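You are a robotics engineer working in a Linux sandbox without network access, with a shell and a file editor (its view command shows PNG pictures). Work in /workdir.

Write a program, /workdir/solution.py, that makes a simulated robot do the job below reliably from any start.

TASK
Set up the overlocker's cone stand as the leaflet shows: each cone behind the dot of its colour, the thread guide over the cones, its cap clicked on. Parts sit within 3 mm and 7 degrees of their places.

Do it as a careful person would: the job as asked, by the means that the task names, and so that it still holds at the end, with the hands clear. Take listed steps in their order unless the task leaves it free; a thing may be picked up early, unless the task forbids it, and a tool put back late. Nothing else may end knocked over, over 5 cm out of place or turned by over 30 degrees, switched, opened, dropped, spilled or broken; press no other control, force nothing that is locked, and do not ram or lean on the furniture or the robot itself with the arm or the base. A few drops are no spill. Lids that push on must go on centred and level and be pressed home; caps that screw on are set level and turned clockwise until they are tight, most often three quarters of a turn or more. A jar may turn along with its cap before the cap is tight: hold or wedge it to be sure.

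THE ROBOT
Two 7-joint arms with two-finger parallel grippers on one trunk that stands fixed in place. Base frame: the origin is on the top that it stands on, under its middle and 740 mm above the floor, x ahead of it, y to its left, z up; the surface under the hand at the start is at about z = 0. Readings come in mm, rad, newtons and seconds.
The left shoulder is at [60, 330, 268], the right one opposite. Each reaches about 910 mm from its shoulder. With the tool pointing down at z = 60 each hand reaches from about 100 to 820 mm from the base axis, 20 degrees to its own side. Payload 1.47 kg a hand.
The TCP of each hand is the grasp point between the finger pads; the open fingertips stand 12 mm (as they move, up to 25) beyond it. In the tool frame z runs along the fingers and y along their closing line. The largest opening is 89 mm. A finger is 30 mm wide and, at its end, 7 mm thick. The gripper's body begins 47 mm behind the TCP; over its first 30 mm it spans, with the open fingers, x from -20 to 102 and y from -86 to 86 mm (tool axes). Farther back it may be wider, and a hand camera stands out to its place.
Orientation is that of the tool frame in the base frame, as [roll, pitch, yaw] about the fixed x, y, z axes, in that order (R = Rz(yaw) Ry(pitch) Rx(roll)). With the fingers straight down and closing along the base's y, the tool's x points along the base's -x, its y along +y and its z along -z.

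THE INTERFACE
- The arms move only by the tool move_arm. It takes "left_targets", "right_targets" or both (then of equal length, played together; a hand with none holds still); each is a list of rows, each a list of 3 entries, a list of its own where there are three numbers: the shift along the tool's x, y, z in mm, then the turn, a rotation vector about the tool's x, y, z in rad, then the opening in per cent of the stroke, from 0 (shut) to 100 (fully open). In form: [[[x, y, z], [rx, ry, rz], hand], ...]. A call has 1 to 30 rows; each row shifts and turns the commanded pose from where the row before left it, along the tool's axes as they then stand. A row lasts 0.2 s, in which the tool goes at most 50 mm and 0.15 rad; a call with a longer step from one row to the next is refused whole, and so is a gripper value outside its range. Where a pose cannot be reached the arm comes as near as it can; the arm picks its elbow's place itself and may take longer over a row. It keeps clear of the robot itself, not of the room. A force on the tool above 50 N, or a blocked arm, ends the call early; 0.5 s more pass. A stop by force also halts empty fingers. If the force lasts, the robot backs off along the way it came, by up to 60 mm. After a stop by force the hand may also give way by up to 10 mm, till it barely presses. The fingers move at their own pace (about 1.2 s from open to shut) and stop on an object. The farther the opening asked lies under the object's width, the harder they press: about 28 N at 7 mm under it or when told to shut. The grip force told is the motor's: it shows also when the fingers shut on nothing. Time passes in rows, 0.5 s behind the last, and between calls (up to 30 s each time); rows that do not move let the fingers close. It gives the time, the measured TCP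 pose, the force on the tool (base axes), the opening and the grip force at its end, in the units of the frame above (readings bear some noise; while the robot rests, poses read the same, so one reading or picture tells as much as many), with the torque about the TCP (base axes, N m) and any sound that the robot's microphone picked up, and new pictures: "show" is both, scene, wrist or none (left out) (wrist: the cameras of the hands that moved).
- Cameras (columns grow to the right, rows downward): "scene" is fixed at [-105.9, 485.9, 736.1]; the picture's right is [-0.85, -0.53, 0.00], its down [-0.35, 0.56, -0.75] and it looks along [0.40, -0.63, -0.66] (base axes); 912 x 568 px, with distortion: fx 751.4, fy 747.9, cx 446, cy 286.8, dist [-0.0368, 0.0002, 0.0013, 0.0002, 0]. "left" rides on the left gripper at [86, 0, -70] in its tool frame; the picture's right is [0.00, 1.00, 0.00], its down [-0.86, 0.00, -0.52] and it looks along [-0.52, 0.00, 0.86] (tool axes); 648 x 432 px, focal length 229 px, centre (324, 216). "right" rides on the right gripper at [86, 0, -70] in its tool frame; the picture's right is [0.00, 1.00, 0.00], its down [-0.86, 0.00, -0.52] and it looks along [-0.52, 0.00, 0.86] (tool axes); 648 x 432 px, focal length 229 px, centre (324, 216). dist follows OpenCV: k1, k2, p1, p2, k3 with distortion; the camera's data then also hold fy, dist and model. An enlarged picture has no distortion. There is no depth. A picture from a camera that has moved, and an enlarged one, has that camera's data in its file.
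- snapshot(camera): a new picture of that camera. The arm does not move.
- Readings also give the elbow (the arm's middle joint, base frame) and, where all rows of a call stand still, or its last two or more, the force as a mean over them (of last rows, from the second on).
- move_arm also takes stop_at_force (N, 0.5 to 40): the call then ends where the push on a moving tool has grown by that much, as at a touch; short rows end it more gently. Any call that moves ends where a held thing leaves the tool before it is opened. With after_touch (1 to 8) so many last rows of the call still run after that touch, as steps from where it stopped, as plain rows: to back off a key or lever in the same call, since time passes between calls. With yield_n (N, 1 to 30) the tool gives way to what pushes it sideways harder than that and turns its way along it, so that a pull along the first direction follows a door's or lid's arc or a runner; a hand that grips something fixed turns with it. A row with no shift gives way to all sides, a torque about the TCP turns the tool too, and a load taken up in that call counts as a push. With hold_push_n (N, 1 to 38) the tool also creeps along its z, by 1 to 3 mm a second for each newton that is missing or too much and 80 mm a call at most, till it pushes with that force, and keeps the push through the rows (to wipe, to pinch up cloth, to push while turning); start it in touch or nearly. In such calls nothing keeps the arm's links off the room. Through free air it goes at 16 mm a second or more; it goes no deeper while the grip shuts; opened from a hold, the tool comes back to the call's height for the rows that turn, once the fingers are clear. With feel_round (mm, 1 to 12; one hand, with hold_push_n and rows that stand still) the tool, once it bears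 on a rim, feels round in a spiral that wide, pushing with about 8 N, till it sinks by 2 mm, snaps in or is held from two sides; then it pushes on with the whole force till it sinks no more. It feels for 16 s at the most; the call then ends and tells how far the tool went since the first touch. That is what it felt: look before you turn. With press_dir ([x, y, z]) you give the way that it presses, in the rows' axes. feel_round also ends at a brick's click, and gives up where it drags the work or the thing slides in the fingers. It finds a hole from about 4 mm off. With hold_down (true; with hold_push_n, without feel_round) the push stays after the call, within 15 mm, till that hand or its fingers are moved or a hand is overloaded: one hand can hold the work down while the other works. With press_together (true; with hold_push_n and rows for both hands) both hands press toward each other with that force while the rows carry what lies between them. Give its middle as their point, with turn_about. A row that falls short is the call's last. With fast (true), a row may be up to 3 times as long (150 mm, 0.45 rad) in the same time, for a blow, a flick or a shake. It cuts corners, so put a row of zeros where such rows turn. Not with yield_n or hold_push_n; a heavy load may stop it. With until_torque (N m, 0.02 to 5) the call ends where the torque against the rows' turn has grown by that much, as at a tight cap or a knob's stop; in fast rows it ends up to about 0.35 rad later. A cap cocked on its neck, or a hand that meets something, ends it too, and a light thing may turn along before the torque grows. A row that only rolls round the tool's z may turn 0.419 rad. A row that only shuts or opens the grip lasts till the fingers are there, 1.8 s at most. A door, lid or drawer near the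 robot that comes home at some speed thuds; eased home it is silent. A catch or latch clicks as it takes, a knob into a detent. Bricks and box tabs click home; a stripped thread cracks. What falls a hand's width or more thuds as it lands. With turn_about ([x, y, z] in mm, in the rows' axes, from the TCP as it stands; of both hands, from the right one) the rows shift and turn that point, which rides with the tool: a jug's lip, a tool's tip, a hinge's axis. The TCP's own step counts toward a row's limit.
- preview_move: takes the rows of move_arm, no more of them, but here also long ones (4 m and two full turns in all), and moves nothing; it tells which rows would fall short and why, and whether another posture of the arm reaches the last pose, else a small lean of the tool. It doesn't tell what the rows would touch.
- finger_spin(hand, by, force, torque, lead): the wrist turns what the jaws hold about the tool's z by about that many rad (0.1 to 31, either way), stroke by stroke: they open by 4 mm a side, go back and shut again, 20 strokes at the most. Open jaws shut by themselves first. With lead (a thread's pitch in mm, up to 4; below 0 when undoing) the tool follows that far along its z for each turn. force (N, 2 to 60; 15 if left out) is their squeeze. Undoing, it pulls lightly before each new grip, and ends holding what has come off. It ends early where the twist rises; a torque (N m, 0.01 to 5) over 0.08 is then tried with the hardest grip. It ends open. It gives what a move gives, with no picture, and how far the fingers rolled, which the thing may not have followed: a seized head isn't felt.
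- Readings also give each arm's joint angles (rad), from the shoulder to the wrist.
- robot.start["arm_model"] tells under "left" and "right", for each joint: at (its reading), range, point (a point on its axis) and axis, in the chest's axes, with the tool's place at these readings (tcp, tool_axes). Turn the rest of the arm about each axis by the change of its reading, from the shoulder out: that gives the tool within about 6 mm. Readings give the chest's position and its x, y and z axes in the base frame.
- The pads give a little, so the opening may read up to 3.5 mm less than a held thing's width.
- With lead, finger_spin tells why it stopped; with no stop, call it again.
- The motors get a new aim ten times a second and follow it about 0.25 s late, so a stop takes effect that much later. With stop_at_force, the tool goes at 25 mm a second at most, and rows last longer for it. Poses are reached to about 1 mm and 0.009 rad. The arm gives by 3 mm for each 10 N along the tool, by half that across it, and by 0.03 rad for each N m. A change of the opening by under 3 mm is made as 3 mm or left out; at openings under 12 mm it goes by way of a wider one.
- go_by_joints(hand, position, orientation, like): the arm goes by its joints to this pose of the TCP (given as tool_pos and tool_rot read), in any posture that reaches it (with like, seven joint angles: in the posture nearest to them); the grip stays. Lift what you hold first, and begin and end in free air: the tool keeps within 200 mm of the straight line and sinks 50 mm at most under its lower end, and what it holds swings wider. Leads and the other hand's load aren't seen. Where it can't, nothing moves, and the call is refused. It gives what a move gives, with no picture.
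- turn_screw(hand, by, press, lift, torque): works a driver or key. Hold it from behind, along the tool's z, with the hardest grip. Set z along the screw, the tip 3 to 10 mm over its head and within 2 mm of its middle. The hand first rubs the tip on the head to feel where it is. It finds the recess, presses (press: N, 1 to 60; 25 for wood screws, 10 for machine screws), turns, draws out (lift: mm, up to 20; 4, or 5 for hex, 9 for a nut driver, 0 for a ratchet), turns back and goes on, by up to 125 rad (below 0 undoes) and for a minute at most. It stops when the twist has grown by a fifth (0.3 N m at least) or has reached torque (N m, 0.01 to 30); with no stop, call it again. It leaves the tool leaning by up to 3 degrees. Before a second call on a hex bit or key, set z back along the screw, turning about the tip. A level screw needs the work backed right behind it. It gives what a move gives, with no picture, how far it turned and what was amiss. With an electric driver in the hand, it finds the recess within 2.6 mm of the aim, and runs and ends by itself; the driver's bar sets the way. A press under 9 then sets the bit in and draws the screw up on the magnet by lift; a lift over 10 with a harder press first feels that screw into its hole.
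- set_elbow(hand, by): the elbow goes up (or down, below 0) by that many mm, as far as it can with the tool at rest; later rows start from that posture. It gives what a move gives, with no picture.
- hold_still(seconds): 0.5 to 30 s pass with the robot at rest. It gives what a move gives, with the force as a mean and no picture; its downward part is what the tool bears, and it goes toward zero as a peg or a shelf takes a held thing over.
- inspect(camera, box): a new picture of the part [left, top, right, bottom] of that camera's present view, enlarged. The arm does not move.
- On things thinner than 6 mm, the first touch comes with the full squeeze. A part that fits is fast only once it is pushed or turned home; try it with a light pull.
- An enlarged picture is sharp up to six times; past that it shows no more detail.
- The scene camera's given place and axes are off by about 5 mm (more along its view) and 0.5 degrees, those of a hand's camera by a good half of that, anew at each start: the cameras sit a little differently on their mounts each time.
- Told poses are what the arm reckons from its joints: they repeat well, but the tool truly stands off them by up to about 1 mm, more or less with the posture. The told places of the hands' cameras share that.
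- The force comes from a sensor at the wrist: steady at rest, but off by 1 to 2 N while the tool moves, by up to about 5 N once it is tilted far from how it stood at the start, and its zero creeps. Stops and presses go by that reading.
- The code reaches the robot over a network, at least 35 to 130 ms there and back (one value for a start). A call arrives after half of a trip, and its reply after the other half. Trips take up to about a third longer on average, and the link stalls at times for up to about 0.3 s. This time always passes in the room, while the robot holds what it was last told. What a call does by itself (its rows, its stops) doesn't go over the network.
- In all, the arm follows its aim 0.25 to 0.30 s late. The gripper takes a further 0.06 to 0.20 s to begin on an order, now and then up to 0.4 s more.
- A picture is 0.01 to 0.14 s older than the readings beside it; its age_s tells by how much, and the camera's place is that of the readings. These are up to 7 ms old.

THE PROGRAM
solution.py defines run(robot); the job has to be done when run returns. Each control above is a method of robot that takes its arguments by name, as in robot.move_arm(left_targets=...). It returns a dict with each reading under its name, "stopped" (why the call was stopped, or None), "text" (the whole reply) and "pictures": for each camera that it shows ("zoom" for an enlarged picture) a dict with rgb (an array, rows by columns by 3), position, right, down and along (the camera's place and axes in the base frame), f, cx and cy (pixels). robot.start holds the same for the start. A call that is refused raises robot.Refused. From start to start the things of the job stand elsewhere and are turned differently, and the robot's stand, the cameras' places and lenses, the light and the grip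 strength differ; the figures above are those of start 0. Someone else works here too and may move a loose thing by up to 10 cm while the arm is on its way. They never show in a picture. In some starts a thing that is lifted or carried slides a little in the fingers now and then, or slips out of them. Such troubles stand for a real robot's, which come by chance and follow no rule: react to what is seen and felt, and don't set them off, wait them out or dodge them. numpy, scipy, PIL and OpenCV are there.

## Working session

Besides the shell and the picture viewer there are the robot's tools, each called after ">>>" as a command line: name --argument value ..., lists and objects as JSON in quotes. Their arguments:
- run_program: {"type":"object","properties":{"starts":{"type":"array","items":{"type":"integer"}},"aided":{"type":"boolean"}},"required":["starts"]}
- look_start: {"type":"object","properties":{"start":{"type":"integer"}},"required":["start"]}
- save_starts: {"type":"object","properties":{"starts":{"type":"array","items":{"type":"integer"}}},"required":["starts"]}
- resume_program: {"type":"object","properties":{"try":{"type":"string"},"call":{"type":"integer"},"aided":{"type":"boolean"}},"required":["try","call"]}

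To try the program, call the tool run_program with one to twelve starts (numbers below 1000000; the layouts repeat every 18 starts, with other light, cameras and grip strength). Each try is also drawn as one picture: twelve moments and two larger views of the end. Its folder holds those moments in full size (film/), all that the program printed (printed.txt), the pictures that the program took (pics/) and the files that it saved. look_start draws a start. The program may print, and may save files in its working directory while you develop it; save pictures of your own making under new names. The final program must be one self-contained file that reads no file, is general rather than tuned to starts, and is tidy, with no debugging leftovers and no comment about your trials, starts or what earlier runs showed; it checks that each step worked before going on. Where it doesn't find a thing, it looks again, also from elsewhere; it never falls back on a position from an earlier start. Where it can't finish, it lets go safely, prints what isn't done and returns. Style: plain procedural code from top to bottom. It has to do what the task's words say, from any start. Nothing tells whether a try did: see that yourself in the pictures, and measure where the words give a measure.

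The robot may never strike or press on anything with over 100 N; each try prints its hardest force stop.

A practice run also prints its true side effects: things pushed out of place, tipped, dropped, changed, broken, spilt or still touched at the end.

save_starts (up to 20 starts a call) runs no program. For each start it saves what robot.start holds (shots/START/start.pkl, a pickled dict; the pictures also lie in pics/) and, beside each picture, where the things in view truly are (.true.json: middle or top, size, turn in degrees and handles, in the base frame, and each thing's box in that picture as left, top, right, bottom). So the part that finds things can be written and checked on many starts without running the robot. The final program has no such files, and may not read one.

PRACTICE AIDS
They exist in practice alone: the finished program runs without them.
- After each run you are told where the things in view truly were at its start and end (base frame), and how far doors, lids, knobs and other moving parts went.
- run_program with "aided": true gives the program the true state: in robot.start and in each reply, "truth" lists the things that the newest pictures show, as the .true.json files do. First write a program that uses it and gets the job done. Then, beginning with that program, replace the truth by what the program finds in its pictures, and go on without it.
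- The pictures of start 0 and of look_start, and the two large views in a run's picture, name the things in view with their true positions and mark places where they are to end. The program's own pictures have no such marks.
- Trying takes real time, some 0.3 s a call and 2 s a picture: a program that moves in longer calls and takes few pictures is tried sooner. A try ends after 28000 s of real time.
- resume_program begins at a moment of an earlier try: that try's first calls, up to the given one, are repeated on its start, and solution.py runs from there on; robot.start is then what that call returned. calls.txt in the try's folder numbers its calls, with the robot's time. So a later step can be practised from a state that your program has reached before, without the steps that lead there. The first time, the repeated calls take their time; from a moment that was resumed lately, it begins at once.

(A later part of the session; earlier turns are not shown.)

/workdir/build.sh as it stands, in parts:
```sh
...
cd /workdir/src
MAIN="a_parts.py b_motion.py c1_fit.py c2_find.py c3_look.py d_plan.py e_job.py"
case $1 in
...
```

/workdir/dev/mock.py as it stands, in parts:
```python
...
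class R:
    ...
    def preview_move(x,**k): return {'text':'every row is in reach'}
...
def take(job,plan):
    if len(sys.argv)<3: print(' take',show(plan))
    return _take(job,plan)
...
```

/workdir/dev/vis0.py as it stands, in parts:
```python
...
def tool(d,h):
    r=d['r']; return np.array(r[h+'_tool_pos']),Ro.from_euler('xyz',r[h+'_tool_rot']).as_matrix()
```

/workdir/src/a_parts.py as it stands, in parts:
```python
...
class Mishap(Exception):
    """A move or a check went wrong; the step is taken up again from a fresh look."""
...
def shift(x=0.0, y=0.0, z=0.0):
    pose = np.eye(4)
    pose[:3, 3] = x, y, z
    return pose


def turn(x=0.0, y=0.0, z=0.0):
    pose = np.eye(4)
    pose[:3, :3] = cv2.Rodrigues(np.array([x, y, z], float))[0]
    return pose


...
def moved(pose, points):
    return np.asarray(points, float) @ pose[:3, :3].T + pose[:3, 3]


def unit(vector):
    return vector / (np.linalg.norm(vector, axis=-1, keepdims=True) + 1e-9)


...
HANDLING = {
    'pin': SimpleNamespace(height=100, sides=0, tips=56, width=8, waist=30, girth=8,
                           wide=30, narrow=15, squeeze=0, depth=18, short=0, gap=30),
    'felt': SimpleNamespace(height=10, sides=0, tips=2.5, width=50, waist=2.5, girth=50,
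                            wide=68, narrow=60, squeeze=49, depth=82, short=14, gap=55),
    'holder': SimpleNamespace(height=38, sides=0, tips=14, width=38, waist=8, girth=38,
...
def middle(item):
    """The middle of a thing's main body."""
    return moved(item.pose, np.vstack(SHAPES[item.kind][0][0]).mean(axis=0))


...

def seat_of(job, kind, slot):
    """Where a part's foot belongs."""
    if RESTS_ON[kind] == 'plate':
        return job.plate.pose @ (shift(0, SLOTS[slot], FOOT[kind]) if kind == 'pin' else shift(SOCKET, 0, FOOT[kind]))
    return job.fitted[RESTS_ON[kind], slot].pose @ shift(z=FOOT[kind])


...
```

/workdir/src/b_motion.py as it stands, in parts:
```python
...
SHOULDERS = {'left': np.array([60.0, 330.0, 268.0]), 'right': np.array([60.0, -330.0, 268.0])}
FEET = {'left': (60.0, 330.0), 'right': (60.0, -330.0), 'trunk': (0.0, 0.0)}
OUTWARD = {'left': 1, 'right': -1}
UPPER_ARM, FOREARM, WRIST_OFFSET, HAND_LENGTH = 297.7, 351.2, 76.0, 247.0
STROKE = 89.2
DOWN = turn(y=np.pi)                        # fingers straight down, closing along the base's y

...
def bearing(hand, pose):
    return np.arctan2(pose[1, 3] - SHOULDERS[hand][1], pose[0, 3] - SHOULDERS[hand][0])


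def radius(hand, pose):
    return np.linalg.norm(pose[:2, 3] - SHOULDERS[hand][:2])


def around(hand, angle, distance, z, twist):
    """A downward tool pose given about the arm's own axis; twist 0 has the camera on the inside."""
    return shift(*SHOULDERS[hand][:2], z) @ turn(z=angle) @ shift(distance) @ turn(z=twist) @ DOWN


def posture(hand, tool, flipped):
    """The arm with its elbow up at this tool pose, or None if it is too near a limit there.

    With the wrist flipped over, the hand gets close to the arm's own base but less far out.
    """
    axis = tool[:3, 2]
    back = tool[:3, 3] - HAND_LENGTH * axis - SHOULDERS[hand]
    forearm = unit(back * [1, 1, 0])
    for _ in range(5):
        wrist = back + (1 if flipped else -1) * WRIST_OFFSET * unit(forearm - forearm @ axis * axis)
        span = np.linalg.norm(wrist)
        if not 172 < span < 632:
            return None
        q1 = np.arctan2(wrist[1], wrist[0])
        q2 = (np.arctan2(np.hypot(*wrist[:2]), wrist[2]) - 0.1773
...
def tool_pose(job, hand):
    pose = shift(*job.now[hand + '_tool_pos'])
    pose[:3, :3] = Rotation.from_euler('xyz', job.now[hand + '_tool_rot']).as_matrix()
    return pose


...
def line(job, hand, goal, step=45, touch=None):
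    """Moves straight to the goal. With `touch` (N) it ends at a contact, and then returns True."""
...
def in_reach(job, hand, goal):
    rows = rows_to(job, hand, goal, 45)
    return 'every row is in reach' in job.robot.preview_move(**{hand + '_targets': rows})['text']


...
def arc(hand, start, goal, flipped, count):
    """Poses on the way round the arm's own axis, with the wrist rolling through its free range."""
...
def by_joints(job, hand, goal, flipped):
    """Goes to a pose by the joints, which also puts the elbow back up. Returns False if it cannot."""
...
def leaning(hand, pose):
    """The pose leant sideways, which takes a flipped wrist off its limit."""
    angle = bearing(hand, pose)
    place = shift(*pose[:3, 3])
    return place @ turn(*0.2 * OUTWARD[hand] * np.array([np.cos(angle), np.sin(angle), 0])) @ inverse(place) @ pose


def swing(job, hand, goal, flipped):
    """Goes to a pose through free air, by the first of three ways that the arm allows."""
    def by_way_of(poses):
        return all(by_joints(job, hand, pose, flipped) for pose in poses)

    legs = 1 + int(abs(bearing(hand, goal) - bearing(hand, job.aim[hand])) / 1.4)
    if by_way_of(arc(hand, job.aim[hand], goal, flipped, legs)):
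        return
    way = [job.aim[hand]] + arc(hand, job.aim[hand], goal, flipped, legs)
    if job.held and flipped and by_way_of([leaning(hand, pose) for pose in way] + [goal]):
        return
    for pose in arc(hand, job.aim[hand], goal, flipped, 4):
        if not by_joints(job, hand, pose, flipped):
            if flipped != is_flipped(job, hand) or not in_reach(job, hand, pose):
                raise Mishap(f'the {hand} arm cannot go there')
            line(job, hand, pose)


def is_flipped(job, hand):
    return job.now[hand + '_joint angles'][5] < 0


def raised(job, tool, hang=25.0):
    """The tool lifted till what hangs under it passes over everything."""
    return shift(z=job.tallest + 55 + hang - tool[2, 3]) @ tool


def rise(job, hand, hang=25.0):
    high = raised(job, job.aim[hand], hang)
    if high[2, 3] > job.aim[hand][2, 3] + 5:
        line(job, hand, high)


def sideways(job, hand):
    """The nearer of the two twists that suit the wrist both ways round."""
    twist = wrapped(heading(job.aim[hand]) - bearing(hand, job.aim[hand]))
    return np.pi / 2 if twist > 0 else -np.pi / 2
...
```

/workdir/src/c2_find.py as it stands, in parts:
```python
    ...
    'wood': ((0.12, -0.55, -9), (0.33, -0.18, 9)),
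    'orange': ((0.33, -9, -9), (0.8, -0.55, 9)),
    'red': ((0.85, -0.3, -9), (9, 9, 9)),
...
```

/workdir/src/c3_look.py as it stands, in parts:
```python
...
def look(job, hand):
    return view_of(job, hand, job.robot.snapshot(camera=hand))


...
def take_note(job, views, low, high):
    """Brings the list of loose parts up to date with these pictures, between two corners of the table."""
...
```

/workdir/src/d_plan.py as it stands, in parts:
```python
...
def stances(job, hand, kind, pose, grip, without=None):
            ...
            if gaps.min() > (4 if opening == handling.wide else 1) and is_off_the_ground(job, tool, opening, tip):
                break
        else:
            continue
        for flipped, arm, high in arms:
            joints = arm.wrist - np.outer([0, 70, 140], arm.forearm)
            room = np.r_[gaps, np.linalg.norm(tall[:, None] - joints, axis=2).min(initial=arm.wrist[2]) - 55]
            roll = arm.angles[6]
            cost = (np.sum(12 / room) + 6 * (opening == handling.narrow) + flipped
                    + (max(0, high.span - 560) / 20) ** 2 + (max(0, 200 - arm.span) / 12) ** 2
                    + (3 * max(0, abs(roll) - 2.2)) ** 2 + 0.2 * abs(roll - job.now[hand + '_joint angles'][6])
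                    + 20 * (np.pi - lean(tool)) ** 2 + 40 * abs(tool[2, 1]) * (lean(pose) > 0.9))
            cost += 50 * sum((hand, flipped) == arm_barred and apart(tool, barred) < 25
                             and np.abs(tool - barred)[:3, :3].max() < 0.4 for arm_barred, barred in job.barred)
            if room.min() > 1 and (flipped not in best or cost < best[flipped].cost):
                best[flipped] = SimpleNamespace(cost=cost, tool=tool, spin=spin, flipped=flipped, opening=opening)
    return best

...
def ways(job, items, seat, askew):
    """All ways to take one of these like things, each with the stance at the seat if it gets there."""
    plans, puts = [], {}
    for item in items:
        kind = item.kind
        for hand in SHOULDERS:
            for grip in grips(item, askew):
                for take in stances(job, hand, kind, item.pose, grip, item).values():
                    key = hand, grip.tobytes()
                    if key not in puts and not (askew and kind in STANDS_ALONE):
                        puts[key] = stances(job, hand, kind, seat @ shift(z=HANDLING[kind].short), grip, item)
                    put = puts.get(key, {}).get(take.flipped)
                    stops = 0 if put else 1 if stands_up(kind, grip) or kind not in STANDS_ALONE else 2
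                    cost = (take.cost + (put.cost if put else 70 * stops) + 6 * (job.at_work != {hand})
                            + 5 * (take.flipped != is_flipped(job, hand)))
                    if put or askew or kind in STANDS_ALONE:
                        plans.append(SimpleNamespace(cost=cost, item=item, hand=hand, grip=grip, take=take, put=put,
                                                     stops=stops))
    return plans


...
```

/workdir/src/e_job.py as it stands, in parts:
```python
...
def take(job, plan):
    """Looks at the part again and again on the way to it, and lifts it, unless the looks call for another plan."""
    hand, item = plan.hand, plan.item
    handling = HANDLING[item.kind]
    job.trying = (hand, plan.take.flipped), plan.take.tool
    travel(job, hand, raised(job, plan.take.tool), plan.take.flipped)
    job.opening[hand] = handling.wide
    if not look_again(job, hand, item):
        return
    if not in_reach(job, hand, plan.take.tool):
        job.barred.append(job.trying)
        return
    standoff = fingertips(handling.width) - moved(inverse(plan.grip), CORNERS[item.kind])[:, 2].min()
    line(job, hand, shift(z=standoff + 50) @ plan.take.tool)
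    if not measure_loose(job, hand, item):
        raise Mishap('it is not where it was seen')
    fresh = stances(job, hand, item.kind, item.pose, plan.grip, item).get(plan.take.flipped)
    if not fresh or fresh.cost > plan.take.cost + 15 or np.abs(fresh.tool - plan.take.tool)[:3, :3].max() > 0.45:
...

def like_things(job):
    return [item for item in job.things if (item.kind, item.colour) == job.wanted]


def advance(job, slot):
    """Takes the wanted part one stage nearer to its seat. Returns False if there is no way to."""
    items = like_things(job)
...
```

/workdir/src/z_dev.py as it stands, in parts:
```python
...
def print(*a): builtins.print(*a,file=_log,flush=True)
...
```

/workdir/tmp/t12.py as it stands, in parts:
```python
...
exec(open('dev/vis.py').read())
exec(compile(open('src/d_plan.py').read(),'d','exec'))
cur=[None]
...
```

```bash
cd /workdir && head -12 runs/023_start55/printed.txt | cut -c1-220; cat src/a_parts.py src/b_motion.py > solution.py; cat >> solution.py <<'E'

def run(robot):
    job=SimpleNamespace(robot=robot,now=robot.start,heard='',held=None,opening={'right':56,'left':89},tallest=180)
    job.aim={h:tool_pose(job,h) for h in SHOULDERS}; h='right'
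    line(job,h,shift(30,0,90)@job.aim[h])
    out=open('map.txt','w')
    for b,o in ((0.1,68),(0.1,20),(-1.2,68)):
      job.opening[h]=o
      print(by_joints(job,h,around(h,b,200,280,0),True),job.now[h+'_joint angles']); A=job.aim[h]
      for t in np.arange(-2.8,2.9,0.2 if b>0 and o>30 else 0.4):
        res=[]
        for zs in ((280,30,280),(120,30,120)):
          lo,hi=100,196
          for _ in range(5):
            r=(lo+hi)/2; rows=[]
            for k,P in enumerate([around(h,b,200,280,t/2),around(h,b,200,zs[0],t)]+[around(h,b,r,z,t) for z in zs]):
                rows+=(lambda S,G,n:[[(turn(*Rotation.from_matrix(S[:3,:3].T@G[:3,:3]).as_rotvec()*i/n)[:3,:3].T@S[:3,:3].T@(G[:3,3]-S[:3,3])/n).tolist(),(Rotation.from_matrix(S[:3,:3].T@G[:3,:3]).as_rotvec()/n).tolist(),o/STROKE*100] for i in range(n)])(job.aim[h],P,(1,1,3,11,11)[k]); job.aim[h]=P
            job.aim[h]=A
            txt=robot.preview_move(right_targets=rows)['text']
            if 'every row' in txt: hi=r
            else: lo=r; why=txt[29:130]
          res.append('%.0f %s'%(hi,why if lo>100 else ''))
        print('b',b,'o',o,'t %.1f'%t,' | '.join(res),file=out,flush=True)
E
```

```text
start [206.8, -316.0, 196.6] [3.14, -0.005, -1.571] [0.44, -0.583, -0.202, 2.651, 3.009, -1.072, -1.237] [-43.0, -389.9, 541.1]
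up right hand would fall short: row 1, 2, 3 (row 1: the arm would meet the robot's body; short by 37.0 mm and 0.0 rad; another posture of the arm reaches the last pose)
up small right hand would fall short: row 1, 2, 3, 4, 5, 6, 7, 8, 9, 10, 11, 12, 13, 14, 15, 16, 17, 18, 19, 20, 21, 22, 23 (row 1: the arm would meet the robot's body; short by 4.0 mm and 0.0 rad; another posture of the
down every row is in reach
open 38 right hand would fall short: row 1, 2, 3 (row 1: the arm would meet the robot's body; short by 37.0 mm and 0.0 rad; another posture of the arm reaches the last pose)
open 48 right hand would fall short: row 1, 2, 3 (row 1: the arm would meet the robot's body; short by 37.0 mm and 0.0 rad; another posture of the arm reaches the last pose)
open 68 right hand would fall short: row 1, 2, 3 (row 1: the arm would meet the robot's body; short by 37.0 mm and 0.0 rad; another posture of the arm reaches the last pose)
twist -0.30 right hand would fall short: row 1, 2, 3 (row 1: the arm would meet the robot's body; short by 37.0 mm and 0.105 rad; another posture of the arm reaches the last pose)
twist -0.15 right hand would fall short: row 1, 2, 3 (row 1: the arm would meet the robot's body; short by 37.0 mm and 0.052 rad; another posture of the arm reaches the last pose)
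twist 0.15 right hand would fall short: row 1, 2, 3 (row 1: the arm would meet the robot's body; short by 37.0 mm and 0.052 rad; another posture of the arm reaches the last pose)
twist 0.30 every row is in reach
out 3 right hand would fall short: row 1, 2, 3 (row 1: the arm would meet the robot's body; short by 37.0 mm and 0.0 rad; another posture of the arm reaches the last pose)
```

>>> resume_program --try "022_start55" --call 347

```text
start 55: the program ran to its end; ended at 560 s after 594 calls; force stops 0; side effects: none; picture: runs/024_start55/film.png
truly, at the start (base frame, mm): spool pin middle [182.0, 173.0, 59.0], turned -90.0 degrees; cone holder middle [282.0, -415.0, 28.0], turned -90.0 degrees; yellow overlock cone middle [372.0, 45.0, 65.0], turned -90.0 degrees; spool pin middle [182.0, 121.0, 59.0], turned -90.0 degrees; felt cushion middle [190.0, -503.0, 14.0], turned -90.0 degrees; cone holder middle [276.0, -621.0, 28.0], turned -75.0 degrees; green overlock cone middle [272.0, 145.0, 65.0], turned -90.0 degrees; spool pin middle [182.0, 69.0, 59.0], turned -90.0 degrees; cone holder middle [390.0, -382.0, 28.0], turned -23.0 degrees; blue overlock cone middle [383.0, 143.0, 65.0], turned -63.0 degrees; spool pin middle [182.0, 17.0, 59.0], turned -90.0 degrees; felt cushion middle [314.0, -515.0, 14.0], turned 109.0 degrees; cone holder middle [414.0, -514.0, 28.0], turned -49.0 degrees; red overlock cone middle [272.0, 45.0, 65.0], turned -90.0 degrees; thick mast middle [357.0, -35.0, 92.0], turned -90.0 degrees; thin mast middle [307.0, -355.0, 66.0], turned -90.0 degrees
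truly, at the end (base frame, mm): spool pin middle [207.0, -86.0, 63.0], turned -170.0 degrees; felt cushion middle [208.0, -162.0, 36.0], turned -130.0 degrees; cone holder middle [282.0, -415.0, 28.0], turned -90.0 degrees; yellow overlock cone middle [372.0, 45.0, 65.0], turned -90.0 degrees; spool pin middle [207.0, -162.0, 63.0], turned -110.0 degrees; felt cushion middle [207.0, -314.0, 36.0], turned 131.0 degrees; cone holder middle [208.0, -315.0, 60.0], turned 55.0 degrees; green overlock cone middle [272.0, 145.0, 65.0], turned -90.0 degrees; spool pin middle [207.0, -238.0, 63.0], turned 110.0 degrees; felt cushion middle [207.0, -85.0, 36.0], turned 30.0 degrees; cone holder middle [390.0, -382.0, 28.0], turned -23.0 degrees; blue overlock cone middle [383.0, 143.0, 65.0], turned -63.0 degrees; spool pin middle [208.0, -314.0, 63.0], turned -100.0 degrees; felt cushion middle [207.0, -238.0, 36.0], turned 18.0 degrees; cone holder middle [414.0, -514.0, 28.0], turned -49.0 degrees; red overlock cone middle [272.0, 45.0, 65.0], turned -90.0 degrees
True [0.374, -0.438, -0.18, 2.307, 3.06, -1.267, 0.134]
True [0.374, -0.436, -0.18, 2.307, 3.058, -1.267, 0.133]
True [-0.874, -0.442, -0.216, 2.307, 3.046, -1.271, 0.159]
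```

```bash
cd /workdir && sed -e "s/the arm would meet the robot's body/BODY/g; s/; another posture[^|]*//g; s/; no clear[^|]*//g; s/short by//g" runs/024_start55/map.txt | cut -c1-170
```

```text
b 0.1 o 68 t -2.8 133 row 9, 10, 11, 12, 13, 14, 15, 16, 17, 18, 19, 20, 21, 22, 23 (row 9: the arm would meet the robot's  | 130 row 10, 11, 12, 13, 14, 15, 16, 17, 18, 
b 0.1 o 68 t -2.6 130 row 9, 10, 11, 12, 13, 14, 15, 16, 17, 18, 19, 20, 21, 22, 23 (row 9: the arm would meet the robot's  | 130 row 11, 12, 13, 14, 15, 16, 17, 18, 19, 
b 0.1 o 68 t -2.4 127 row 16 (row 16: BODY;  6.0 mm and 0.0 rad| 127 row 16 (row 16: BODY;  5.0 mm and 0.0 rad
b 0.1 o 68 t -2.2 136 row 16 (row 16: BODY;  10.0 mm and 0.0 rad| 136 row 16 (row 16: BODY;  10.0 mm and 0.0 rad
b 0.1 o 68 t -2.0 151 row 16 (row 16: BODY;  10.0 mm and 0.0 rad| 151 row 16 (row 16: BODY;  10.0 mm and 0.0 rad
b 0.1 o 68 t -1.8 160 row 16 (row 16: BODY;  7.0 mm and 0.0 rad| 160 row 16 (row 16: BODY;  7.0 mm and 0.0 rad
b 0.1 o 68 t -1.6 160 row 16 (row 16: BODY;  11.0 mm and 0.0 rad| 160 row 15, 16 (row 15: BODY;  3.0 mm and 0.0 rad
b 0.1 o 68 t -1.4 160 row 16 (row 16: BODY;  11.0 mm and 0.0 rad| 160 row 15, 16 (row 15: BODY;  3.0 mm and 0.0 rad
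b 0.1 o 68 t -1.2 154 row 16 (row 16: BODY;  11.0 mm and 0.0 rad| 154 row 15, 16, 17 (row 15: BODY;  3.0 mm and 0.0 rad; another pos
b 0.1 o 68 t -1.0 142 row 16 (row 16: BODY;  13.0 mm and 0.0 rad| 142 row 15, 16, 17 (row 15: BODY;  4.0 mm and 0.0 rad; another pos
b 0.1 o 68 t -0.8 136 row 16 (row 16: BODY;  6.0 mm and 0.0 rad| 136 row 16 (row 16: BODY;  5.0 mm and 0.0 rad
b 0.1 o 68 t -0.6 142 row 12, 22 (row 12: BODY;  10.0 mm and 0.0 rad; another postur | 139 row 6, 7, 8, 9, 10, 11, 12, 13, 14, 15, 16, 17, 18, 19, 20, 21, 22, 23, 24, 25,
b 0.1 o 68 t -0.4 169 row 20 (row 20: BODY;  21.0 mm and 0.0 rad| 166 row 10, 11, 12, 13, 14, 15, 16, 17, 18, 19, 20, 21, 22 (row 10: BODY; 
b 0.1 o 68 t -0.2 181 row 9, 10, 11, 12, 13, 14, 15, 16, 26, 27 (row 9: BODY;  4.0 m | 181 row 11, 12, 13, 14, 15, 16, 17, 18, 19, 20, 21 (row 11: BODY; 
b 0.1 o 68 t 0.0 184 row 22, 23, 24, 25, 26, 27 (row 22: BODY;  6.0 mm and 0.0 rad; | 181 row 10, 11, 12, 13, 14, 15, 16, 17, 18, 19, 20, 21, 22 (row 10: BODY; 
b 0.1 o 68 t 0.2 184 row 23 (row 23: BODY;  16.0 mm and 0.0 rad| 181 row 10, 11, 12, 13, 14, 15, 16, 17, 18, 19, 20, 21, 22 (row 10: BODY; 
b 0.1 o 68 t 0.4 172 row 9, 10, 11, 12, 13, 14, 15, 16, 17, 18, 19, 20, 21, 22, 23 (row 9: the arm would meet the robot's  | 172 row 10, 11, 12, 13, 14, 15, 16, 17, 18, 1
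b 0.1 o 68 t 0.6 148 row 8, 9, 10, 11, 12, 13, 14, 15, 16, 17, 18, 19, 20, 21, 22, 23, 24 (row 8: the arm would meet the r | 148 row 9, 10, 11, 12, 13, 14, 15, 16, 17, 18
b 0.1 o 68 t 0.8 133 row 16 (row 16: BODY;  14.0 mm and 0.0 rad| 133 row 15, 16, 17 (row 15: BODY;  6.0 mm and 0.0 rad; another pos
b 0.1 o 68 t 1.0 142 row 16 (row 16: BODY;  7.0 mm and 0.0 rad| 142 row 16 (row 16: BODY;  6.0 mm and 0.0 rad
b 0.1 o 68 t 1.2 154 row 16 (row 16: BODY;  10.0 mm and 0.0 rad| 154 row 16 (row 16: BODY;  10.0 mm and 0.0 rad
b 0.1 o 68 t 1.4 160 row 16 (row 16: BODY;  10.0 mm and 0.0 rad| 160 row 16 (row 16: BODY;  10.0 mm and 0.0 rad
b 0.1 o 68 t 1.6 160 row 16 (row 16: BODY;  11.0 mm and 0.0 rad| 160 row 15, 16 (row 15: BODY;  3.0 mm and 0.0 rad
b 0.1 o 68 t 1.8 160 row 16 (row 16: BODY;  10.0 mm and 0.0 rad| 160 row 16 (row 16: BODY;  10.0 mm and 0.0 rad
b 0.1 o 68 t 2.0 151 row 16 (row 16: BODY;  11.0 mm and 0.0 rad| 151 row 15, 16, 17 (row 15: BODY;  4.0 mm and 0.0 rad; another pos
b 0.1 o 68 t 2.2 139 row 16 (row 16: BODY;  10.0 mm and 0.0 rad| 139 row 16 (row 16: BODY;  10.0 mm and 0.0 rad
b 0.1 o 68 t 2.4 127 row 15, 16 (row 15: BODY;  20.0 mm and 0.0 rad; another postur | 127 row 16 (row 16: BODY;  6.0 mm and 0.0 rad
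b 0.1 o 68 t 2.6 133 row 16 (row 16: BODY;  23.0 mm and 0.0 rad| 127 row 10, 11, 12, 13, 14, 15, 16, 17, 18, 19, 20, 21, 22 (row 10: BODY; 
b 0.1 o 68 t 2.8 133 row 15, 21 (row 15: BODY;  11.0 mm and 0.0 rad; another postur | 130 row 10, 11, 12, 13, 14, 15, 16, 17, 18, 19, 20, 21, 22 (row 10: BODY; 
b 0.1 o 20 t -2.8 133 row 9, 10, 11, 12, 13, 14, 15, 16, 17, 18, 19, 20, 21, 22, 23 (row 9: the arm would meet the robot's  | 130 row 10, 11, 12, 13, 14, 15, 16, 17, 18, 
b 0.1 o 20 t -2.4 127 row 16 (row 16: BODY;  6.0 mm and 0.0 rad| 127 row 16 (row 16: BODY;  5.0 mm and 0.0 rad
b 0.1 o 20 t -2.0 151 row 16 (row 16: BODY;  10.0 mm and 0.0 rad| 151 row 16 (row 16: BODY;  10.0 mm and 0.0 rad
b 0.1 o 20 t -1.6 160 row 16 (row 16: BODY;  11.0 mm and 0.0 rad| 160 row 15, 16 (row 15: BODY;  3.0 mm and 0.0 rad
b 0.1 o 20 t -1.2 154 row 16 (row 16: BODY;  11.0 mm and 0.0 rad| 154 row 15, 16, 17 (row 15: BODY;  3.0 mm and 0.0 rad; another pos
b 0.1 o 20 t -0.8 136 row 16 (row 16: BODY;  6.0 mm and 0.0 rad| 136 row 16 (row 16: BODY;  5.0 mm and 0.0 rad
b 0.1 o 20 t -0.4 169 row 20 (row 20: BODY;  21.0 mm and 0.0 rad| 166 row 10, 11, 12, 13, 14, 15, 16, 17, 18, 19, 20, 21, 22 (row 10: BODY; 
b 0.1 o 20 t -0.0 184 row 22, 23, 24, 25, 26, 27 (row 22: BODY;  6.0 mm and 0.0 rad; | 181 row 10, 11, 12, 13, 14, 15, 16, 17, 18, 19, 20, 21, 22 (row 10: BODY; 
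b 0.1 o 20 t 0.4 172 row 9, 10, 11, 12, 13, 14, 15, 16, 17, 18, 19, 20, 21, 22, 23 (row 9: the arm would meet the robot's  | 172 row 10, 11, 12, 13, 14, 15, 16, 17, 18, 1
b 0.1 o 20 t 0.8 133 row 16 (row 16: BODY;  14.0 mm and 0.0 rad| 133 row 15, 16, 17 (row 15: BODY;  6.0 mm and 0.0 rad; another pos
b 0.1 o 20 t 1.2 154 row 16 (row 16: BODY;  10.0 mm and 0.0 rad| 154 row 16 (row 16: BODY;  10.0 mm and 0.0 rad
b 0.1 o 20 t 1.6 160 row 16 (row 16: BODY;  11.0 mm and 0.0 rad| 160 row 15, 16 (row 15: BODY;  3.0 mm and 0.0 rad
b 0.1 o 20 t 2.0 151 row 16 (row 16: BODY;  11.0 mm and 0.0 rad| 151 row 15, 16, 17 (row 15: BODY;  4.0 mm and 0.0 rad; another pos
b 0.1 o 20 t 2.4 127 row 15, 16 (row 15: BODY;  20.0 mm and 0.0 rad; another postur | 127 row 16 (row 16: BODY;  6.0 mm and 0.0 rad
b 0.1 o 20 t 2.8 133 row 15, 21 (row 15: BODY;  11.0 mm and 0.0 rad; another postur | 130 row 10, 11, 12, 13, 14, 15, 16, 17, 18, 19, 20, 21, 22 (row 10: BODY; 
b -1.2 o 68 t -2.8 133 row 9, 10, 11, 12, 13, 14, 15, 16, 17, 18, 19, 20, 21, 22, 23 (row 9: the arm would meet the robot's  | 127 row 6, 7, 8, 9, 10, 11, 12, 13, 14, 15,
b -1.2 o 68 t -2.4 124 row 9, 10, 11, 12, 13, 14, 15, 16, 17, 18, 19, 20, 21, 22, 23 (row 9: the arm would meet the robot's  | 118 row 14, 15, 16, 17, 18 (row 14: BODY;  
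b -1.2 o 68 t -2.0 145 row 16 (row 16: BODY;  10.0 mm and 0.0 rad| 145 row 16 (row 16: BODY;  10.0 mm and 0.0 rad
b -1.2 o 68 t -1.6 151 row 8, 9, 10, 11, 12, 13, 14, 15, 16, 17, 18, 19, 20, 21, 22, 23, 24 (row 8: the arm would meet the r | 148 row 15, 16, 17 (row 15: BODY;  3.0 mm a
b -1.2 o 68 t -1.2 142 row 7, 8, 9, 10, 11, 12, 13, 14, 15, 16, 17, 18, 19, 20, 21, 22, 23, 24, 25 (row 7: the arm would mee | 136 row 7, 8, 9, 10, 11, 12, 13, 14, 15, 16
b -1.2 o 68 t -0.8 124 row 8, 9, 10, 11, 12, 13, 14, 15, 16, 17, 18, 19, 20, 21, 22, 23, 24 (row 8: the arm would meet the r | 121 row 9, 10, 11, 12, 13, 14, 15, 16, 17, 
b -1.2 o 68 t -0.4 169 row 14, 15, 16, 17, 18 (row 14: BODY;  9.0 mm and 0.0 rad; ano | 169 row 10, 11, 12, 13, 14, 15, 16, 17, 18, 19, 20, 21, 22 (row 10: BODY; 
b -1.2 o 68 t -0.0 181 row 9, 10, 11, 12, 13, 14, 15, 16, 26, 27 (row 9: BODY;  18.0  | 178 row 10, 11, 12, 13, 14, 15, 16, 17, 18, 19, 20, 21, 22 (row 10: BODY; 
b -1.2 o 68 t 0.4 172 row 9, 10, 11, 12, 13, 14, 15, 16, 17, 18, 19, 20, 21, 22, 23 (row 9: the arm would meet the robot's  | 160 row 10, 11, 12, 13, 14, 15, 16, 17, 18, 
b -1.2 o 68 t 0.8 124 row 9, 10, 11, 12, 13, 14, 15, 16, 17, 18, 19, 20, 21, 22, 23 (row 9: the arm would meet the robot's  | 124 row 15, 16, 17 (row 15: BODY;  4.0 mm an
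b -1.2 o 68 t 1.2 148 row 16 (row 16: BODY;  6.0 mm and 0.0 rad| 148 row 16 (row 16: BODY;  5.0 mm and 0.0 rad
b -1.2 o 68 t 1.6 151 row 8, 9, 10, 11, 12, 13, 14, 15, 16, 17, 18, 19, 20, 21, 22, 23, 24 (row 8: the arm would meet the r | 148 row 15, 16, 17 (row 15: BODY;  3.0 mm an
b -1.2 o 68 t 2.0 139 row 7, 8, 9, 10, 11, 12, 13, 14, 15, 16, 17, 18, 19, 20, 21, 22, 23, 24, 25 (row 7: the arm would mee | 130 row 6, 7, 8, 9, 10, 11, 12, 13, 14, 15, 
b -1.2 o 68 t 2.4 127 row 15 (row 15: BODY;  10.0 mm and 0.0 rad| 121 row 10, 11, 12, 13, 14, 15, 16, 17, 18, 19, 20, 21, 22 (row 10: BODY; 
b -1.2 o 68 t 2.8 133 row 15, 21 (row 15: BODY;  10.0 mm and 0.0 rad; another postur | 127 row 10, 11, 12, 13, 14, 15, 16, 17, 18, 19, 20, 21, 22 (row 10: BODY; 
```

```bash
cd /workdir && cat > dev/sub.py <<'E'
def sub(f,a,b):
    s=open('/workdir/src/'+f).read(); assert s.count(a)==1,(f,a,s.count(a)); open('/workdir/src/'+f,'w').write(s.replace(a,b))
def subdef(f,name,new):
    import re
    s=open('/workdir/src/'+f).read(); i=s.index('def %s('%name); m=re.search(r'\n\n\n(?=\S)',s[i:]); j=i+m.start()+1 if m else len(s)
    open('/workdir/src/'+f,'w').write(s[:i]+new.strip('\n')+'\n'+s[j:])
E
python3 - <<'E'
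exec(open('dev/sub.py').read())
sub('b_motion.py',"""DOWN = turn(y=np.pi) ""","""BULGES = np.array([[90, 0, -80], [0, 65, -40], [0, -65, -40], [-37, 0, -110]])      # camera, knuckles, back
DOWN = turn(y=np.pi) """)
sub('b_motion.py',"""    axis = tool[:3, 2]
    back =""","""    if np.linalg.norm(moved(tool, BULGES)[:, :2] - FEET[hand], axis=1).min() < 97:
        return None
    axis = tool[:3, 2]
    back =""")
subdef('b_motion.py','swing','''
def swing(job, hand, goal, flipped):
    """Goes to a pose through free air: by the joints, or else in short legs, some of them by rows."""
    legs = 1 + int(abs(bearing(hand, goal) - bearing(hand, job.aim[hand])) / 1.4)
    if all(by_joints(job, hand, pose, flipped) for pose in arc(hand, job.aim[hand], goal, flipped, legs)):
        return
    way = arc(hand, job.aim[hand], goal, flipped, 3)
    if flipped and is_flipped(job, hand):
        way = [leaning(hand, pose) for pose in [job.aim[hand]] + way] + [goal]
    for pose in way:
        if not by_joints(job, hand, pose, flipped):
            if flipped == is_flipped(job, hand) and in_reach(job, hand, pose):
                line(job, hand, pose)
            elif pose is way[-1]:
                raise Mishap(f'the {hand} arm cannot go there')
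''')
subdef('b_motion.py','rise','''
def rise(job, hand, hang=25.0):
    """Lifts the hand straight up, or aslant where the arm cannot."""
    high = raised(job, job.aim[hand], hang)
    if high[2, 3] > job.aim[hand][2, 3] + 5:
        outward = unit(high[:2, 3] - FEET[hand])
        goals = (shift(*size * outward) @ high for size in (0, 25, -25, 80, -80))
        line(job, hand, next((goal for goal in goals if in_reach(job, hand, goal)), high))
''')
sub('d_plan.py',"""            cost = (np.sum(12 / room) + 6 * (opening == handling.narrow) + flipped
""","""            cost = (np.sum(12 / room) + 6 * (opening == handling.narrow) + flipped * (1 + 7 * (radius(hand, tool) > 280))
                    + (max(0, 270 - radius(OTHER[hand], tool)) / 20) ** 2
""")
sub('b_motion.py',"""OUTWARD = {'left': 1, 'right': -1}
""","""OUTWARD = {'left': 1, 'right': -1}
OTHER = {'left': 'right', 'right': 'left'}
""")
sub('c2_find.py',"'orange': ((0.33, -9, -9), (0.8, -0.55, 9)),","'orange': ((0.27, -9, -9), (0.8, -0.3, 9)),")
subdef('c3_look.py','look_again','''
def look_again(job, plan):
    """Checks from above that the things around a part are as they were. Returns whether the part is."""
    spot = middle(plan.item)
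    take_note(job, [look(job, plan.hand)], spot[:2] - 200, spot[:2] + 200)
    for item in like_things(job):
        if np.linalg.norm(middle(item) - spot) < 10:
            item.pose, plan.item = plan.item.pose, item
            return True
    return False
''')
sub('e_job.py','''def like_things(job):
    return [item for item in job.things if (item.kind, item.colour) == job.wanted]


''','')
sub('a_parts.py','''def seat_of(''','''def like_things(job):
    """The loose parts of the kind that is wanted now."""
    return [item for item in job.things if (item.kind, item.colour) == job.wanted]


def seat_of(''')
sub('e_job.py',"""    hand, item = plan.hand, plan.item
    handling = HANDLING[item.kind]
    job.trying""","""    hand, handling = plan.hand, HANDLING[plan.item.kind]
    job.trying""")
sub('e_job.py',"""    if not look_again(job, hand, item):
        return
""","""    if not look_again(job, plan):
        return
    item = plan.item
""")
E
export OMP_NUM_THREADS=1 OPENBLAS_NUM_THREADS=1; sed -n 1,70p dev/mock.py
```

```text
"""kinematic mock with stubbed vision: mock.py START [cover KIND N]"""
import sys,os,pickle,json,time,numpy as np
from scipy.spatial.transform import Rotation as Ro
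for f in 'a_parts b_motion c1_fit c2_find c3_look d_plan e_job'.split(): exec(compile(open(f'/workdir/src/{f}.py').read(),f,'exec'),globals())
np.set_printoptions(precision=1,suppress=True,linewidth=200)
NAMES={'spool pin':'pin','felt cushion':'felt','cone holder':'holder'}
def start_of(i):
    s=pickle.load(open(f'/workdir/shots/{i}/start.pkl','rb'))
    s['truth']=sum([json.load(open(f'/workdir/shots/{i}/pics/000_{c}.true.json'))['things'] for c in ('scene','left','right')],[]); return s
class R:
    Refused=KeyError
    def __init__(x,s): x.start=s; x.cur=dict(s,stopped=None,text=''); x.job=None
    def go_by_joints(x,hand,position,orientation,like):
        x.cur=dict(x.cur,**{hand+'_tool_pos':position,hand+'_tool_rot':orientation,hand+'_joint angles':like}); return x.cur
    def move_arm(x,**k):
        h='left' if 'left_targets' in k else 'right'; p=np.array(x.cur[h+'_tool_pos']); M=Ro.from_euler('xyz',x.cur[h+'_tool_rot']).as_matrix()
        assert len(k[h+'_targets'])<=30
        for d,r,o in k[h+'_targets']:
            assert np.linalg.norm(d)<=50 and np.linalg.norm(r)<=.15 and 0<=o<=100
            p=p+M@d; M=M@Ro.from_rotvec(r).as_matrix()
        json.dumps(k)
        x.cur=dict(x.cur,**{h+'_tool_pos':list(p),h+'_tool_rot':list(Ro.from_matrix(M).as_euler('xyz')),h+'_grip_width':max(o*.892,HANDLING[x.job.wanted[0]].width if x.job.wanted else 0),h+'_gripper_force':20}); return x.cur
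    def preview_move(x,**k): return {'text':'every row is in reach'}
def get_bearings(job):
    job.robot.job=job; truth=job.robot.start['truth']; pins=[t['centre'] for t in truth if t['name']=='spool pin']
    x=pins[0][0]; y=[p[1] for p in pins]; y0=min((0,50,100,150,200,300),key=lambda d:sum(min(abs(v-d-17-52*k) for k in range(4)) for v in y))
    job.plate=thing('plate',shift(x+25,y0-200,9)); job.mat=thing('mat',shift(x+100.8,y0-200,0)); job.dots=COLOURS
    job.built+=[job.mat,job.plate,thing('rack',shift(x,y0+95,9)),thing('block',shift(x+175,y0-35,9)),thing('block',shift(x+125,y0-355,9))]
    job.clutter=np.array([[x+288+d,y0+v,30+2*d] for d in range(0,60,15) for v in range(-400,1,15)],float)
    job.things+=[thing('thick mast',shift(x+175,y0-35,9)),thing('thin mast',shift(x+125,y0-355,9)),thing('guide',shift(x+205,y0-200,21)),thing('cap',shift(x+190,y0-560,9))]+[thing('pin',shift(x,y0+17+52*k,9)) for k in range(4)]
    for t in truth:
        k=NAMES.get(t['name'],'cone' if 'overlock cone' in t['name'] else None)
        if k and k!='pin':
            o=thing(k,shift(*t['centre'])@shift(z=-HANDLING[k].height/2),t['name'].split()[0] if k=='cone' else None)
            if not any(p.kind==k and apart(p.pose,o.pose)<10 for p in job.things): job.things.append(o)
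    for k,c,n in PARTS:
        for j in range(n-sum((t.kind,t.colour)==(k,c) for t in job.things)): job.things.append(thing(k,shift(x+160,y0-480+j*60+(k=='holder')*520,9),c))
    take_stock(job)
look_again=measure_loose=sits=lambda *a:True
measure_grip=measure_seat=look_around=survey=lambda *a:None
_take=take
def show(plan): return ' '.join(map(str,(plan.item.kind,middle(plan.item),'L%.1f h%.1f'%(lean(plan.item.pose),heading(plan.item.pose)),plan.hand,'cost %.0f'%plan.cost,'flip',plan.take.flipped,'put' if plan.put else 'stop %s L%.1f'%(plan.stop[:3,3],lean(plan.stop)),'toollean %.2f pitch %.2f'%(np.pi-lean(plan.take.tool),np.arctan2(-plan.grip[0,2],-plan.grip[2,2])))))
def take(job,plan):
    if len(sys.argv)<3: print(' take',show(plan))
    return _take(job,plan)
_fit=fit_part; TM=[]
def fit_part(job,kind,slot):
    if len(sys.argv)>2 and kind in sys.argv[2].split(',') and slot==(2 if kind in('pin','holder','cone','felt') else 0):
        rng=np.random.default_rng(1); col=job.dots[slot] if kind=='cone' else None; seat=seat_of(job,kind,slot); job.barred=[]
        it=[t for t in job.things if (t.kind,t.colour)==(kind,col)][0]; keep=it.pose; res=[]
        while len(res)<int(sys.argv[3]):
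            p=np.array([job.plate.pose[0,3]+rng.uniform(-160,230),job.plate.pose[1,3]+rng.uniform(-450,450),0]); p[2]=ground(job,p[None])[0]
            tip=rng.choice([t for t in RESTS.get(kind,[0]) if t>1] or [0]); it.pose=shift(*p)@turn(z=rng.uniform(0,6.3))@resting(kind,tip); take_stock(job)
            P=moved(it.pose,SKINS[kind]); O=np.vstack([q for i,q in job.skins if i is not it]+[COLUMN*[62,62,1]+[60,y,0] for y in(330,-330)])[::3]
            if np.linalg.norm(P[::4,None,:2]-O[:,:2],axis=2).min()<4 or np.ptp(ground(job,P))>0 or min(radius(h,it.pose) for h in SHOULDERS)<70: continue
            t=time.time(); take_stock(job); plan=plan_part(job,[it],seat); res.append("none" if not plan else plan.stops); TM.append(time.time()-t)
            if not plan or len(sys.argv)>4: print('  %.1fs'%(time.time()-t),show(plan) if plan else ('NONE',kind,middle(it),'L%.1f h%.1f'%(lean(it.pose),heading(it.pose)),'gap %.0f'%np.linalg.norm(P[::4,None,:2]-O[:,:2],axis=2).min()))
        print(kind,{k:res.count(k) for k in set(res)},"tmax %.0f"%max(TM)); it.pose=keep
    return _fit(job,kind,slot)
t=time.time(); run(R(start_of(int(sys.argv[1])))); print('%.0fs'%(time.time()-t))
```

```bash
cd /workdir && export OMP_NUM_THREADS=1 OPENBLAS_NUM_THREADS=1; sed -i "s/thing('block',shift(x+175/thing('tall block',shift(x+175/; s/thing('block',shift(x+125/thing('low block',shift(x+125/" dev/mock.py; ls shots | tr '\n' ' '; seq 0 17 | xargs -P2 -I{} sh -c 'python3 dev/mock.py {} > tmp/mock{}.txt 2>&1'; for i in $(seq 0 17); do echo "$i: $(grep -c take tmp/mock$i.txt) takes, flips $(grep -c 'flip True' tmp/mock$i.txt) $(tail -2 tmp/mock$i.txt | tr '\n' ' ' | cut -c1-100)"; grep 'stop \|cost [3-9][0-9]' tmp/mock$i.txt; done
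```

```text
0 1 10 11 12 13 14 15 16 17 2 3 4 5 6 7 8 9 0: 22 takes, flips 13 The cap is on, but no click was heard. 8s 
 take felt [  29. -429.    5.] L0.0 h-0.0 right cost 87 flip True stop [ 181.8 -493.2    9. ] L0.0 toollean 0.80 pitch 0.80
 take cone [372.  145.   62.7] L0.0 h-0.0 right cost 78 flip False stop [249.1  28.1   9. ] L0.0 toollean 0.00 pitch -0.00
1: 21 takes, flips 11 The cap is on, but no click was heard. 8s 
 take cone [383.  143.   62.7] L0.0 h-0.0 right cost 78 flip False stop [249.1  28.1   9. ] L0.0 toollean 0.00 pitch -0.00
2: 20 takes, flips 3 The cap is on, but no click was heard. 5s 
3: 21 takes, flips 7 The cap is on, but no click was heard. 6s 
 take felt [ 126. -497.    5.] L0.0 h-0.0 right cost 76 flip False stop [ 231.8 -525.8    9. ] L0.0 toollean 0.30 pitch -0.30
4: 20 takes, flips 7 The cap is on, but no click was heard. 5s 
5: 21 takes, flips 7 The cap is on, but no click was heard. 6s 
 take felt [ 115. -435.    5.] L0.0 h-0.0 right cost 79 flip False stop [ 265.5 -525.8    9. ] L0.0 toollean 0.55 pitch -0.55
6: 21 takes, flips 7 The cap is on, but no click was heard. 6s 
 take felt [ 111. -203.    5.] L0.0 h-0.0 right cost 80 flip True stop [ 231.8 -260.7    9. ] L0.0 toollean 0.55 pitch 0.55
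7: 21 takes, flips 7 The cap is on, but no click was heard. 6s 
 take felt [ 178. -425.   11.] L0.0 h-0.0 right cost 81 flip False stop [ 265.5 -493.2    9. ] L0.0 toollean 0.55 pitch -0.55
8: 20 takes, flips 8 The cap is on, but no click was heard. 5s 
9: 21 takes, flips 7 The cap is on, but no click was heard. 6s 
 take felt [ 124. -505.    5.] L0.0 h-0.0 right cost 74 flip False stop [ 265.5 -493.2    9. ] L0.0 toollean 0.30 pitch -0.30
10: 20 takes, flips 7 The cap is on, but no click was heard. 6s 
11: 21 takes, flips 4 The cap is on, but no click was heard. 7s 
 take felt [ 252. -304.   14.] L0.0 h-0.0 left cost 34 flip False put toollean 0.00 pitch -0.00
 take felt [ 136. -227.    5.] L0.0 h-0.0 right cost 84 flip False stop [ 299.1 -193.2    9. ] L0.0 toollean 0.55 pitch -0.55
12: 22 takes, flips 8 The cap is on, but no click was heard. 7s 
 take felt [  36. -429.    5.] L0.0 h-0.0 right cost 92 flip True stop [ 231.8 -525.8    9. ] L0.0 toollean 0.80 pitch 0.80
 take cone [341.   41.   62.7] L0.0 h-0.0 right cost 72 flip False stop [ 299.1 -428.1    9. ] L0.0 toollean 0.00 pitch -0.00
13: 21 takes, flips 8 The cap is on, but no click was heard. 6s 
 take felt [ 101. -436.    5.] L0.0 h-0.0 right cost 81 flip False stop [ 231.8 -460.7    9. ] L0.0 toollean 0.55 pitch -0.55
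14: 21 takes, flips 5 The cap is on, but no click was heard. 6s 
 take felt [ 179. -328.   11.] L0.0 h-0.0 right cost 80 flip False stop [ 265.5 -360.7    9. ] L0.0 toollean 0.55 pitch -0.55
15: 20 takes, flips 4 The cap is on, but no click was heard. 5s 
16: 20 takes, flips 5 The cap is on, but no click was heard. 5s 
17: 22 takes, flips 7 The cap is on, but no click was heard. 8s 
 take felt [ 184. -417.   12.] L0.0 h-0.0 right cost 78 flip False stop [ 265.5 -493.2    9. ] L0.0 toollean 0.55 pitch -0.55
 take cone [331.   64.   62.7] L0.0 h-0.0 right cost 72 flip False stop [ 299.1 -428.1    9. ] L0.0 toollean 0.00 pitch -0.00
```

```bash
cd /workdir && export OMP_NUM_THREADS=1 OPENBLAS_NUM_THREADS=1; python3 - <<'E'
exec(open('dev/sub.py').read())
sub('d_plan.py',"""                    cost = (take.cost + (put.cost if put else 70 * stops) + 6 * (job.at_work != {hand})
                            + 5 * (take.flipped != is_flipped(job, hand)))
""","""                    # What lies close to an arm reaches only the near seats, so it goes first.
                    cost = (take.cost + (put.cost if put else 70 * stops) + 6 * (job.at_work != {hand})
                            + 5 * (take.flipped != is_flipped(job, hand)) - 0.3 * max(0, 260 - radius(hand, item.pose)))
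""")
E
seq 0 17 | xargs -P2 -I{} sh -c 'python3 dev/mock.py {} > tmp/mock{}.txt 2>&1'; for i in $(seq 0 17); do echo "$i: $(grep -c take tmp/mock$i.txt) takes, flips $(grep -c 'flip True' tmp/mock$i.txt) $(tail -2 tmp/mock$i.txt | tr '\n' ' ' | cut -c1-100)"; grep 'stop \|cost [3-9][0-9]' tmp/mock$i.txt; done
```

```text
0: 22 takes, flips 13 The cap is on, but no click was heard. 8s 
 take felt [  29. -429.    5.] L0.0 h-0.0 right cost 40 flip True stop [ 181.8 -428.1    9. ] L0.0 toollean 0.80 pitch 0.80
 take cone [372.  145.   62.7] L0.0 h-0.0 right cost 78 flip False stop [249.1  28.1   9. ] L0.0 toollean 0.00 pitch -0.00
1: 21 takes, flips 11 The cap is on, but no click was heard. 8s 
 take cone [383.  143.   62.7] L0.0 h-0.0 right cost 78 flip False stop [249.1  28.1   9. ] L0.0 toollean 0.00 pitch -0.00
2: 20 takes, flips 4 The cap is on, but no click was heard. 5s 
3: 21 takes, flips 8 The cap is on, but no click was heard. 6s 
 take felt [ 126. -497.    5.] L0.0 h-0.0 right cost 52 flip False stop [ 231.8 -428.1    9. ] L0.0 toollean 0.30 pitch -0.30
4: 20 takes, flips 7 The cap is on, but no click was heard. 5s 
5: 21 takes, flips 7 The cap is on, but no click was heard. 5s 
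 take felt [ 115. -435.    5.] L0.0 h-0.0 right cost 37 flip False stop [ 265.5 -525.8    9. ] L0.0 toollean 0.55 pitch -0.55
6: 21 takes, flips 7 The cap is on, but no click was heard. 6s 
 take felt [ 111. -203.    5.] L0.0 h-0.0 right cost 48 flip True stop [ 231.8 -260.7    9. ] L0.0 toollean 0.55 pitch 0.55
7: 21 takes, flips 8 The cap is on, but no click was heard. 6s 
 take felt [ 178. -425.   11.] L0.0 h-0.0 right cost 49 flip False stop [ 231.8 -428.1    9. ] L0.0 toollean 0.55 pitch -0.55
8: 20 takes, flips 8 The cap is on, but no click was heard. 5s 
9: 21 takes, flips 8 The cap is on, but no click was heard. 5s 
 take felt [ 124. -505.    5.] L0.0 h-0.0 right cost 52 flip False stop [ 231.8 -428.1    9. ] L0.0 toollean 0.30 pitch -0.30
10: 20 takes, flips 7 The cap is on, but no click was heard. 5s 
11: 21 takes, flips 6 The cap is on, but no click was heard. 7s 
 take felt [ 136. -227.    5.] L0.0 h-0.0 right cost 38 flip False stop [ 299.1 -193.2    9. ] L0.0 toollean 0.55 pitch -0.55
12: 22 takes, flips 8 The cap is on, but no click was heard. 7s 
 take felt [  36. -429.    5.] L0.0 h-0.0 right cost 44 flip True stop [ 231.8 -525.8    9. ] L0.0 toollean 0.80 pitch 0.80
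 take cone [341.   41.   62.7] L0.0 h-0.0 right cost 72 flip False stop [ 265.5 -428.1    9. ] L0.0 toollean 0.00 pitch -0.00
13: 21 takes, flips 8 The cap is on, but no click was heard. 5s 
 take felt [ 101. -436.    5.] L0.0 h-0.0 right cost 37 flip False stop [ 231.8 -428.1    9. ] L0.0 toollean 0.55 pitch -0.55
14: 21 takes, flips 5 The cap is on, but no click was heard. 5s 
 take felt [ 179. -328.   11.] L0.0 h-0.0 right cost 38 flip False stop [ 231.8 -360.7    9. ] L0.0 toollean 0.55 pitch -0.55
15: 20 takes, flips 5 The cap is on, but no click was heard. 5s 
16: 20 takes, flips 6 The cap is on, but no click was heard. 5s 
17: 22 takes, flips 8 The cap is on, but no click was heard. 7s 
 take felt [ 184. -417.   12.] L0.0 h-0.0 right cost 45 flip False stop [ 231.8 -428.1    9. ] L0.0 toollean 0.55 pitch -0.55
 take cone [331.   64.   62.7] L0.0 h-0.0 right cost 72 flip False stop [ 265.5 -428.1    9. ] L0.0 toollean 0.00 pitch -0.00
```

```bash
cd /workdir && grep felt tmp/mock3.txt tmp/mock7.txt tmp/mock14.txt tmp/mock9.txt | cut -c1-170
```

```text
tmp/mock3.txt: take felt [ 253. -477.   14.] L0.0 h-0.0 right cost 7 flip True put toollean 0.00 pitch -0.00
tmp/mock3.txt: take felt [ 109. -623.    5.] L0.0 h-0.0 right cost 15 flip True put toollean 0.00 pitch -0.00
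tmp/mock3.txt: take felt [ 332. -503.   14.] L0.0 h-0.0 right cost 13 flip False put toollean 0.00 pitch -0.00
tmp/mock3.txt: take felt [ 126. -497.    5.] L0.0 h-0.0 right cost 52 flip False stop [ 231.8 -428.1    9. ] L0.0 toollean 0.30 pitch -0.30
tmp/mock3.txt: take felt [ 231.8 -428.1   14. ] L0.0 h2.3 right cost 1 flip True put toollean 0.00 pitch -0.00
tmp/mock7.txt: take felt [ 146. -518.    5.] L0.0 h-0.0 right cost -4 flip True put toollean 0.00 pitch -0.00
tmp/mock7.txt: take felt [ 176. -621.   11.] L0.0 h-0.0 right cost 15 flip True put toollean 0.00 pitch -0.00
tmp/mock7.txt: take felt [ 325. -489.   14.] L0.0 h-0.0 right cost 13 flip False put toollean 0.00 pitch -0.00
tmp/mock7.txt: take felt [ 178. -425.   11.] L0.0 h-0.0 right cost 49 flip False stop [ 231.8 -428.1    9. ] L0.0 toollean 0.55 pitch -0.55
tmp/mock7.txt: take felt [ 231.8 -428.1   14. ] L0.0 h1.2 right cost 1 flip True put toollean 0.00 pitch -0.00
tmp/mock14.txt: take felt [ 247. -450.   14.] L0.0 h-0.0 right cost 6 flip True put toollean 0.00 pitch -0.00
tmp/mock14.txt: take felt [ 354. -407.   14.] L0.0 h-0.0 right cost 13 flip False put toollean 0.00 pitch -0.00
tmp/mock14.txt: take felt [ 392. -380.   14.] L0.0 h-0.0 right cost 20 flip False put toollean 0.00 pitch -0.00
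tmp/mock14.txt: take felt [ 179. -328.   11.] L0.0 h-0.0 right cost 38 flip False stop [ 231.8 -360.7    9. ] L0.0 toollean 0.55 pitch -0.55
tmp/mock14.txt: take felt [ 231.8 -360.7   14. ] L0.0 h2.1 right cost -7 flip True put toollean 0.00 pitch -0.00
tmp/mock9.txt: take felt [ 196. -405.   14.] L0.0 h-0.0 right cost -19 flip True put toollean 0.00 pitch -0.00
tmp/mock9.txt: take felt [  86. -599.    5.] L0.0 h-0.0 right cost 8 flip True put toollean 0.00 pitch -0.00
tmp/mock9.txt: take felt [ 319. -634.   13.] L0.0 h-0.0 right cost 12 flip False put toollean 0.00 pitch -0.00
tmp/mock9.txt: take felt [ 124. -505.    5.] L0.0 h-0.0 right cost 52 flip False stop [ 231.8 -428.1    9. ] L0.0 toollean 0.30 pitch -0.30
tmp/mock9.txt: take felt [ 231.8 -428.1   14. ] L0.0 h2.4 right cost 1 flip True put toollean 0.00 pitch -0.00
```

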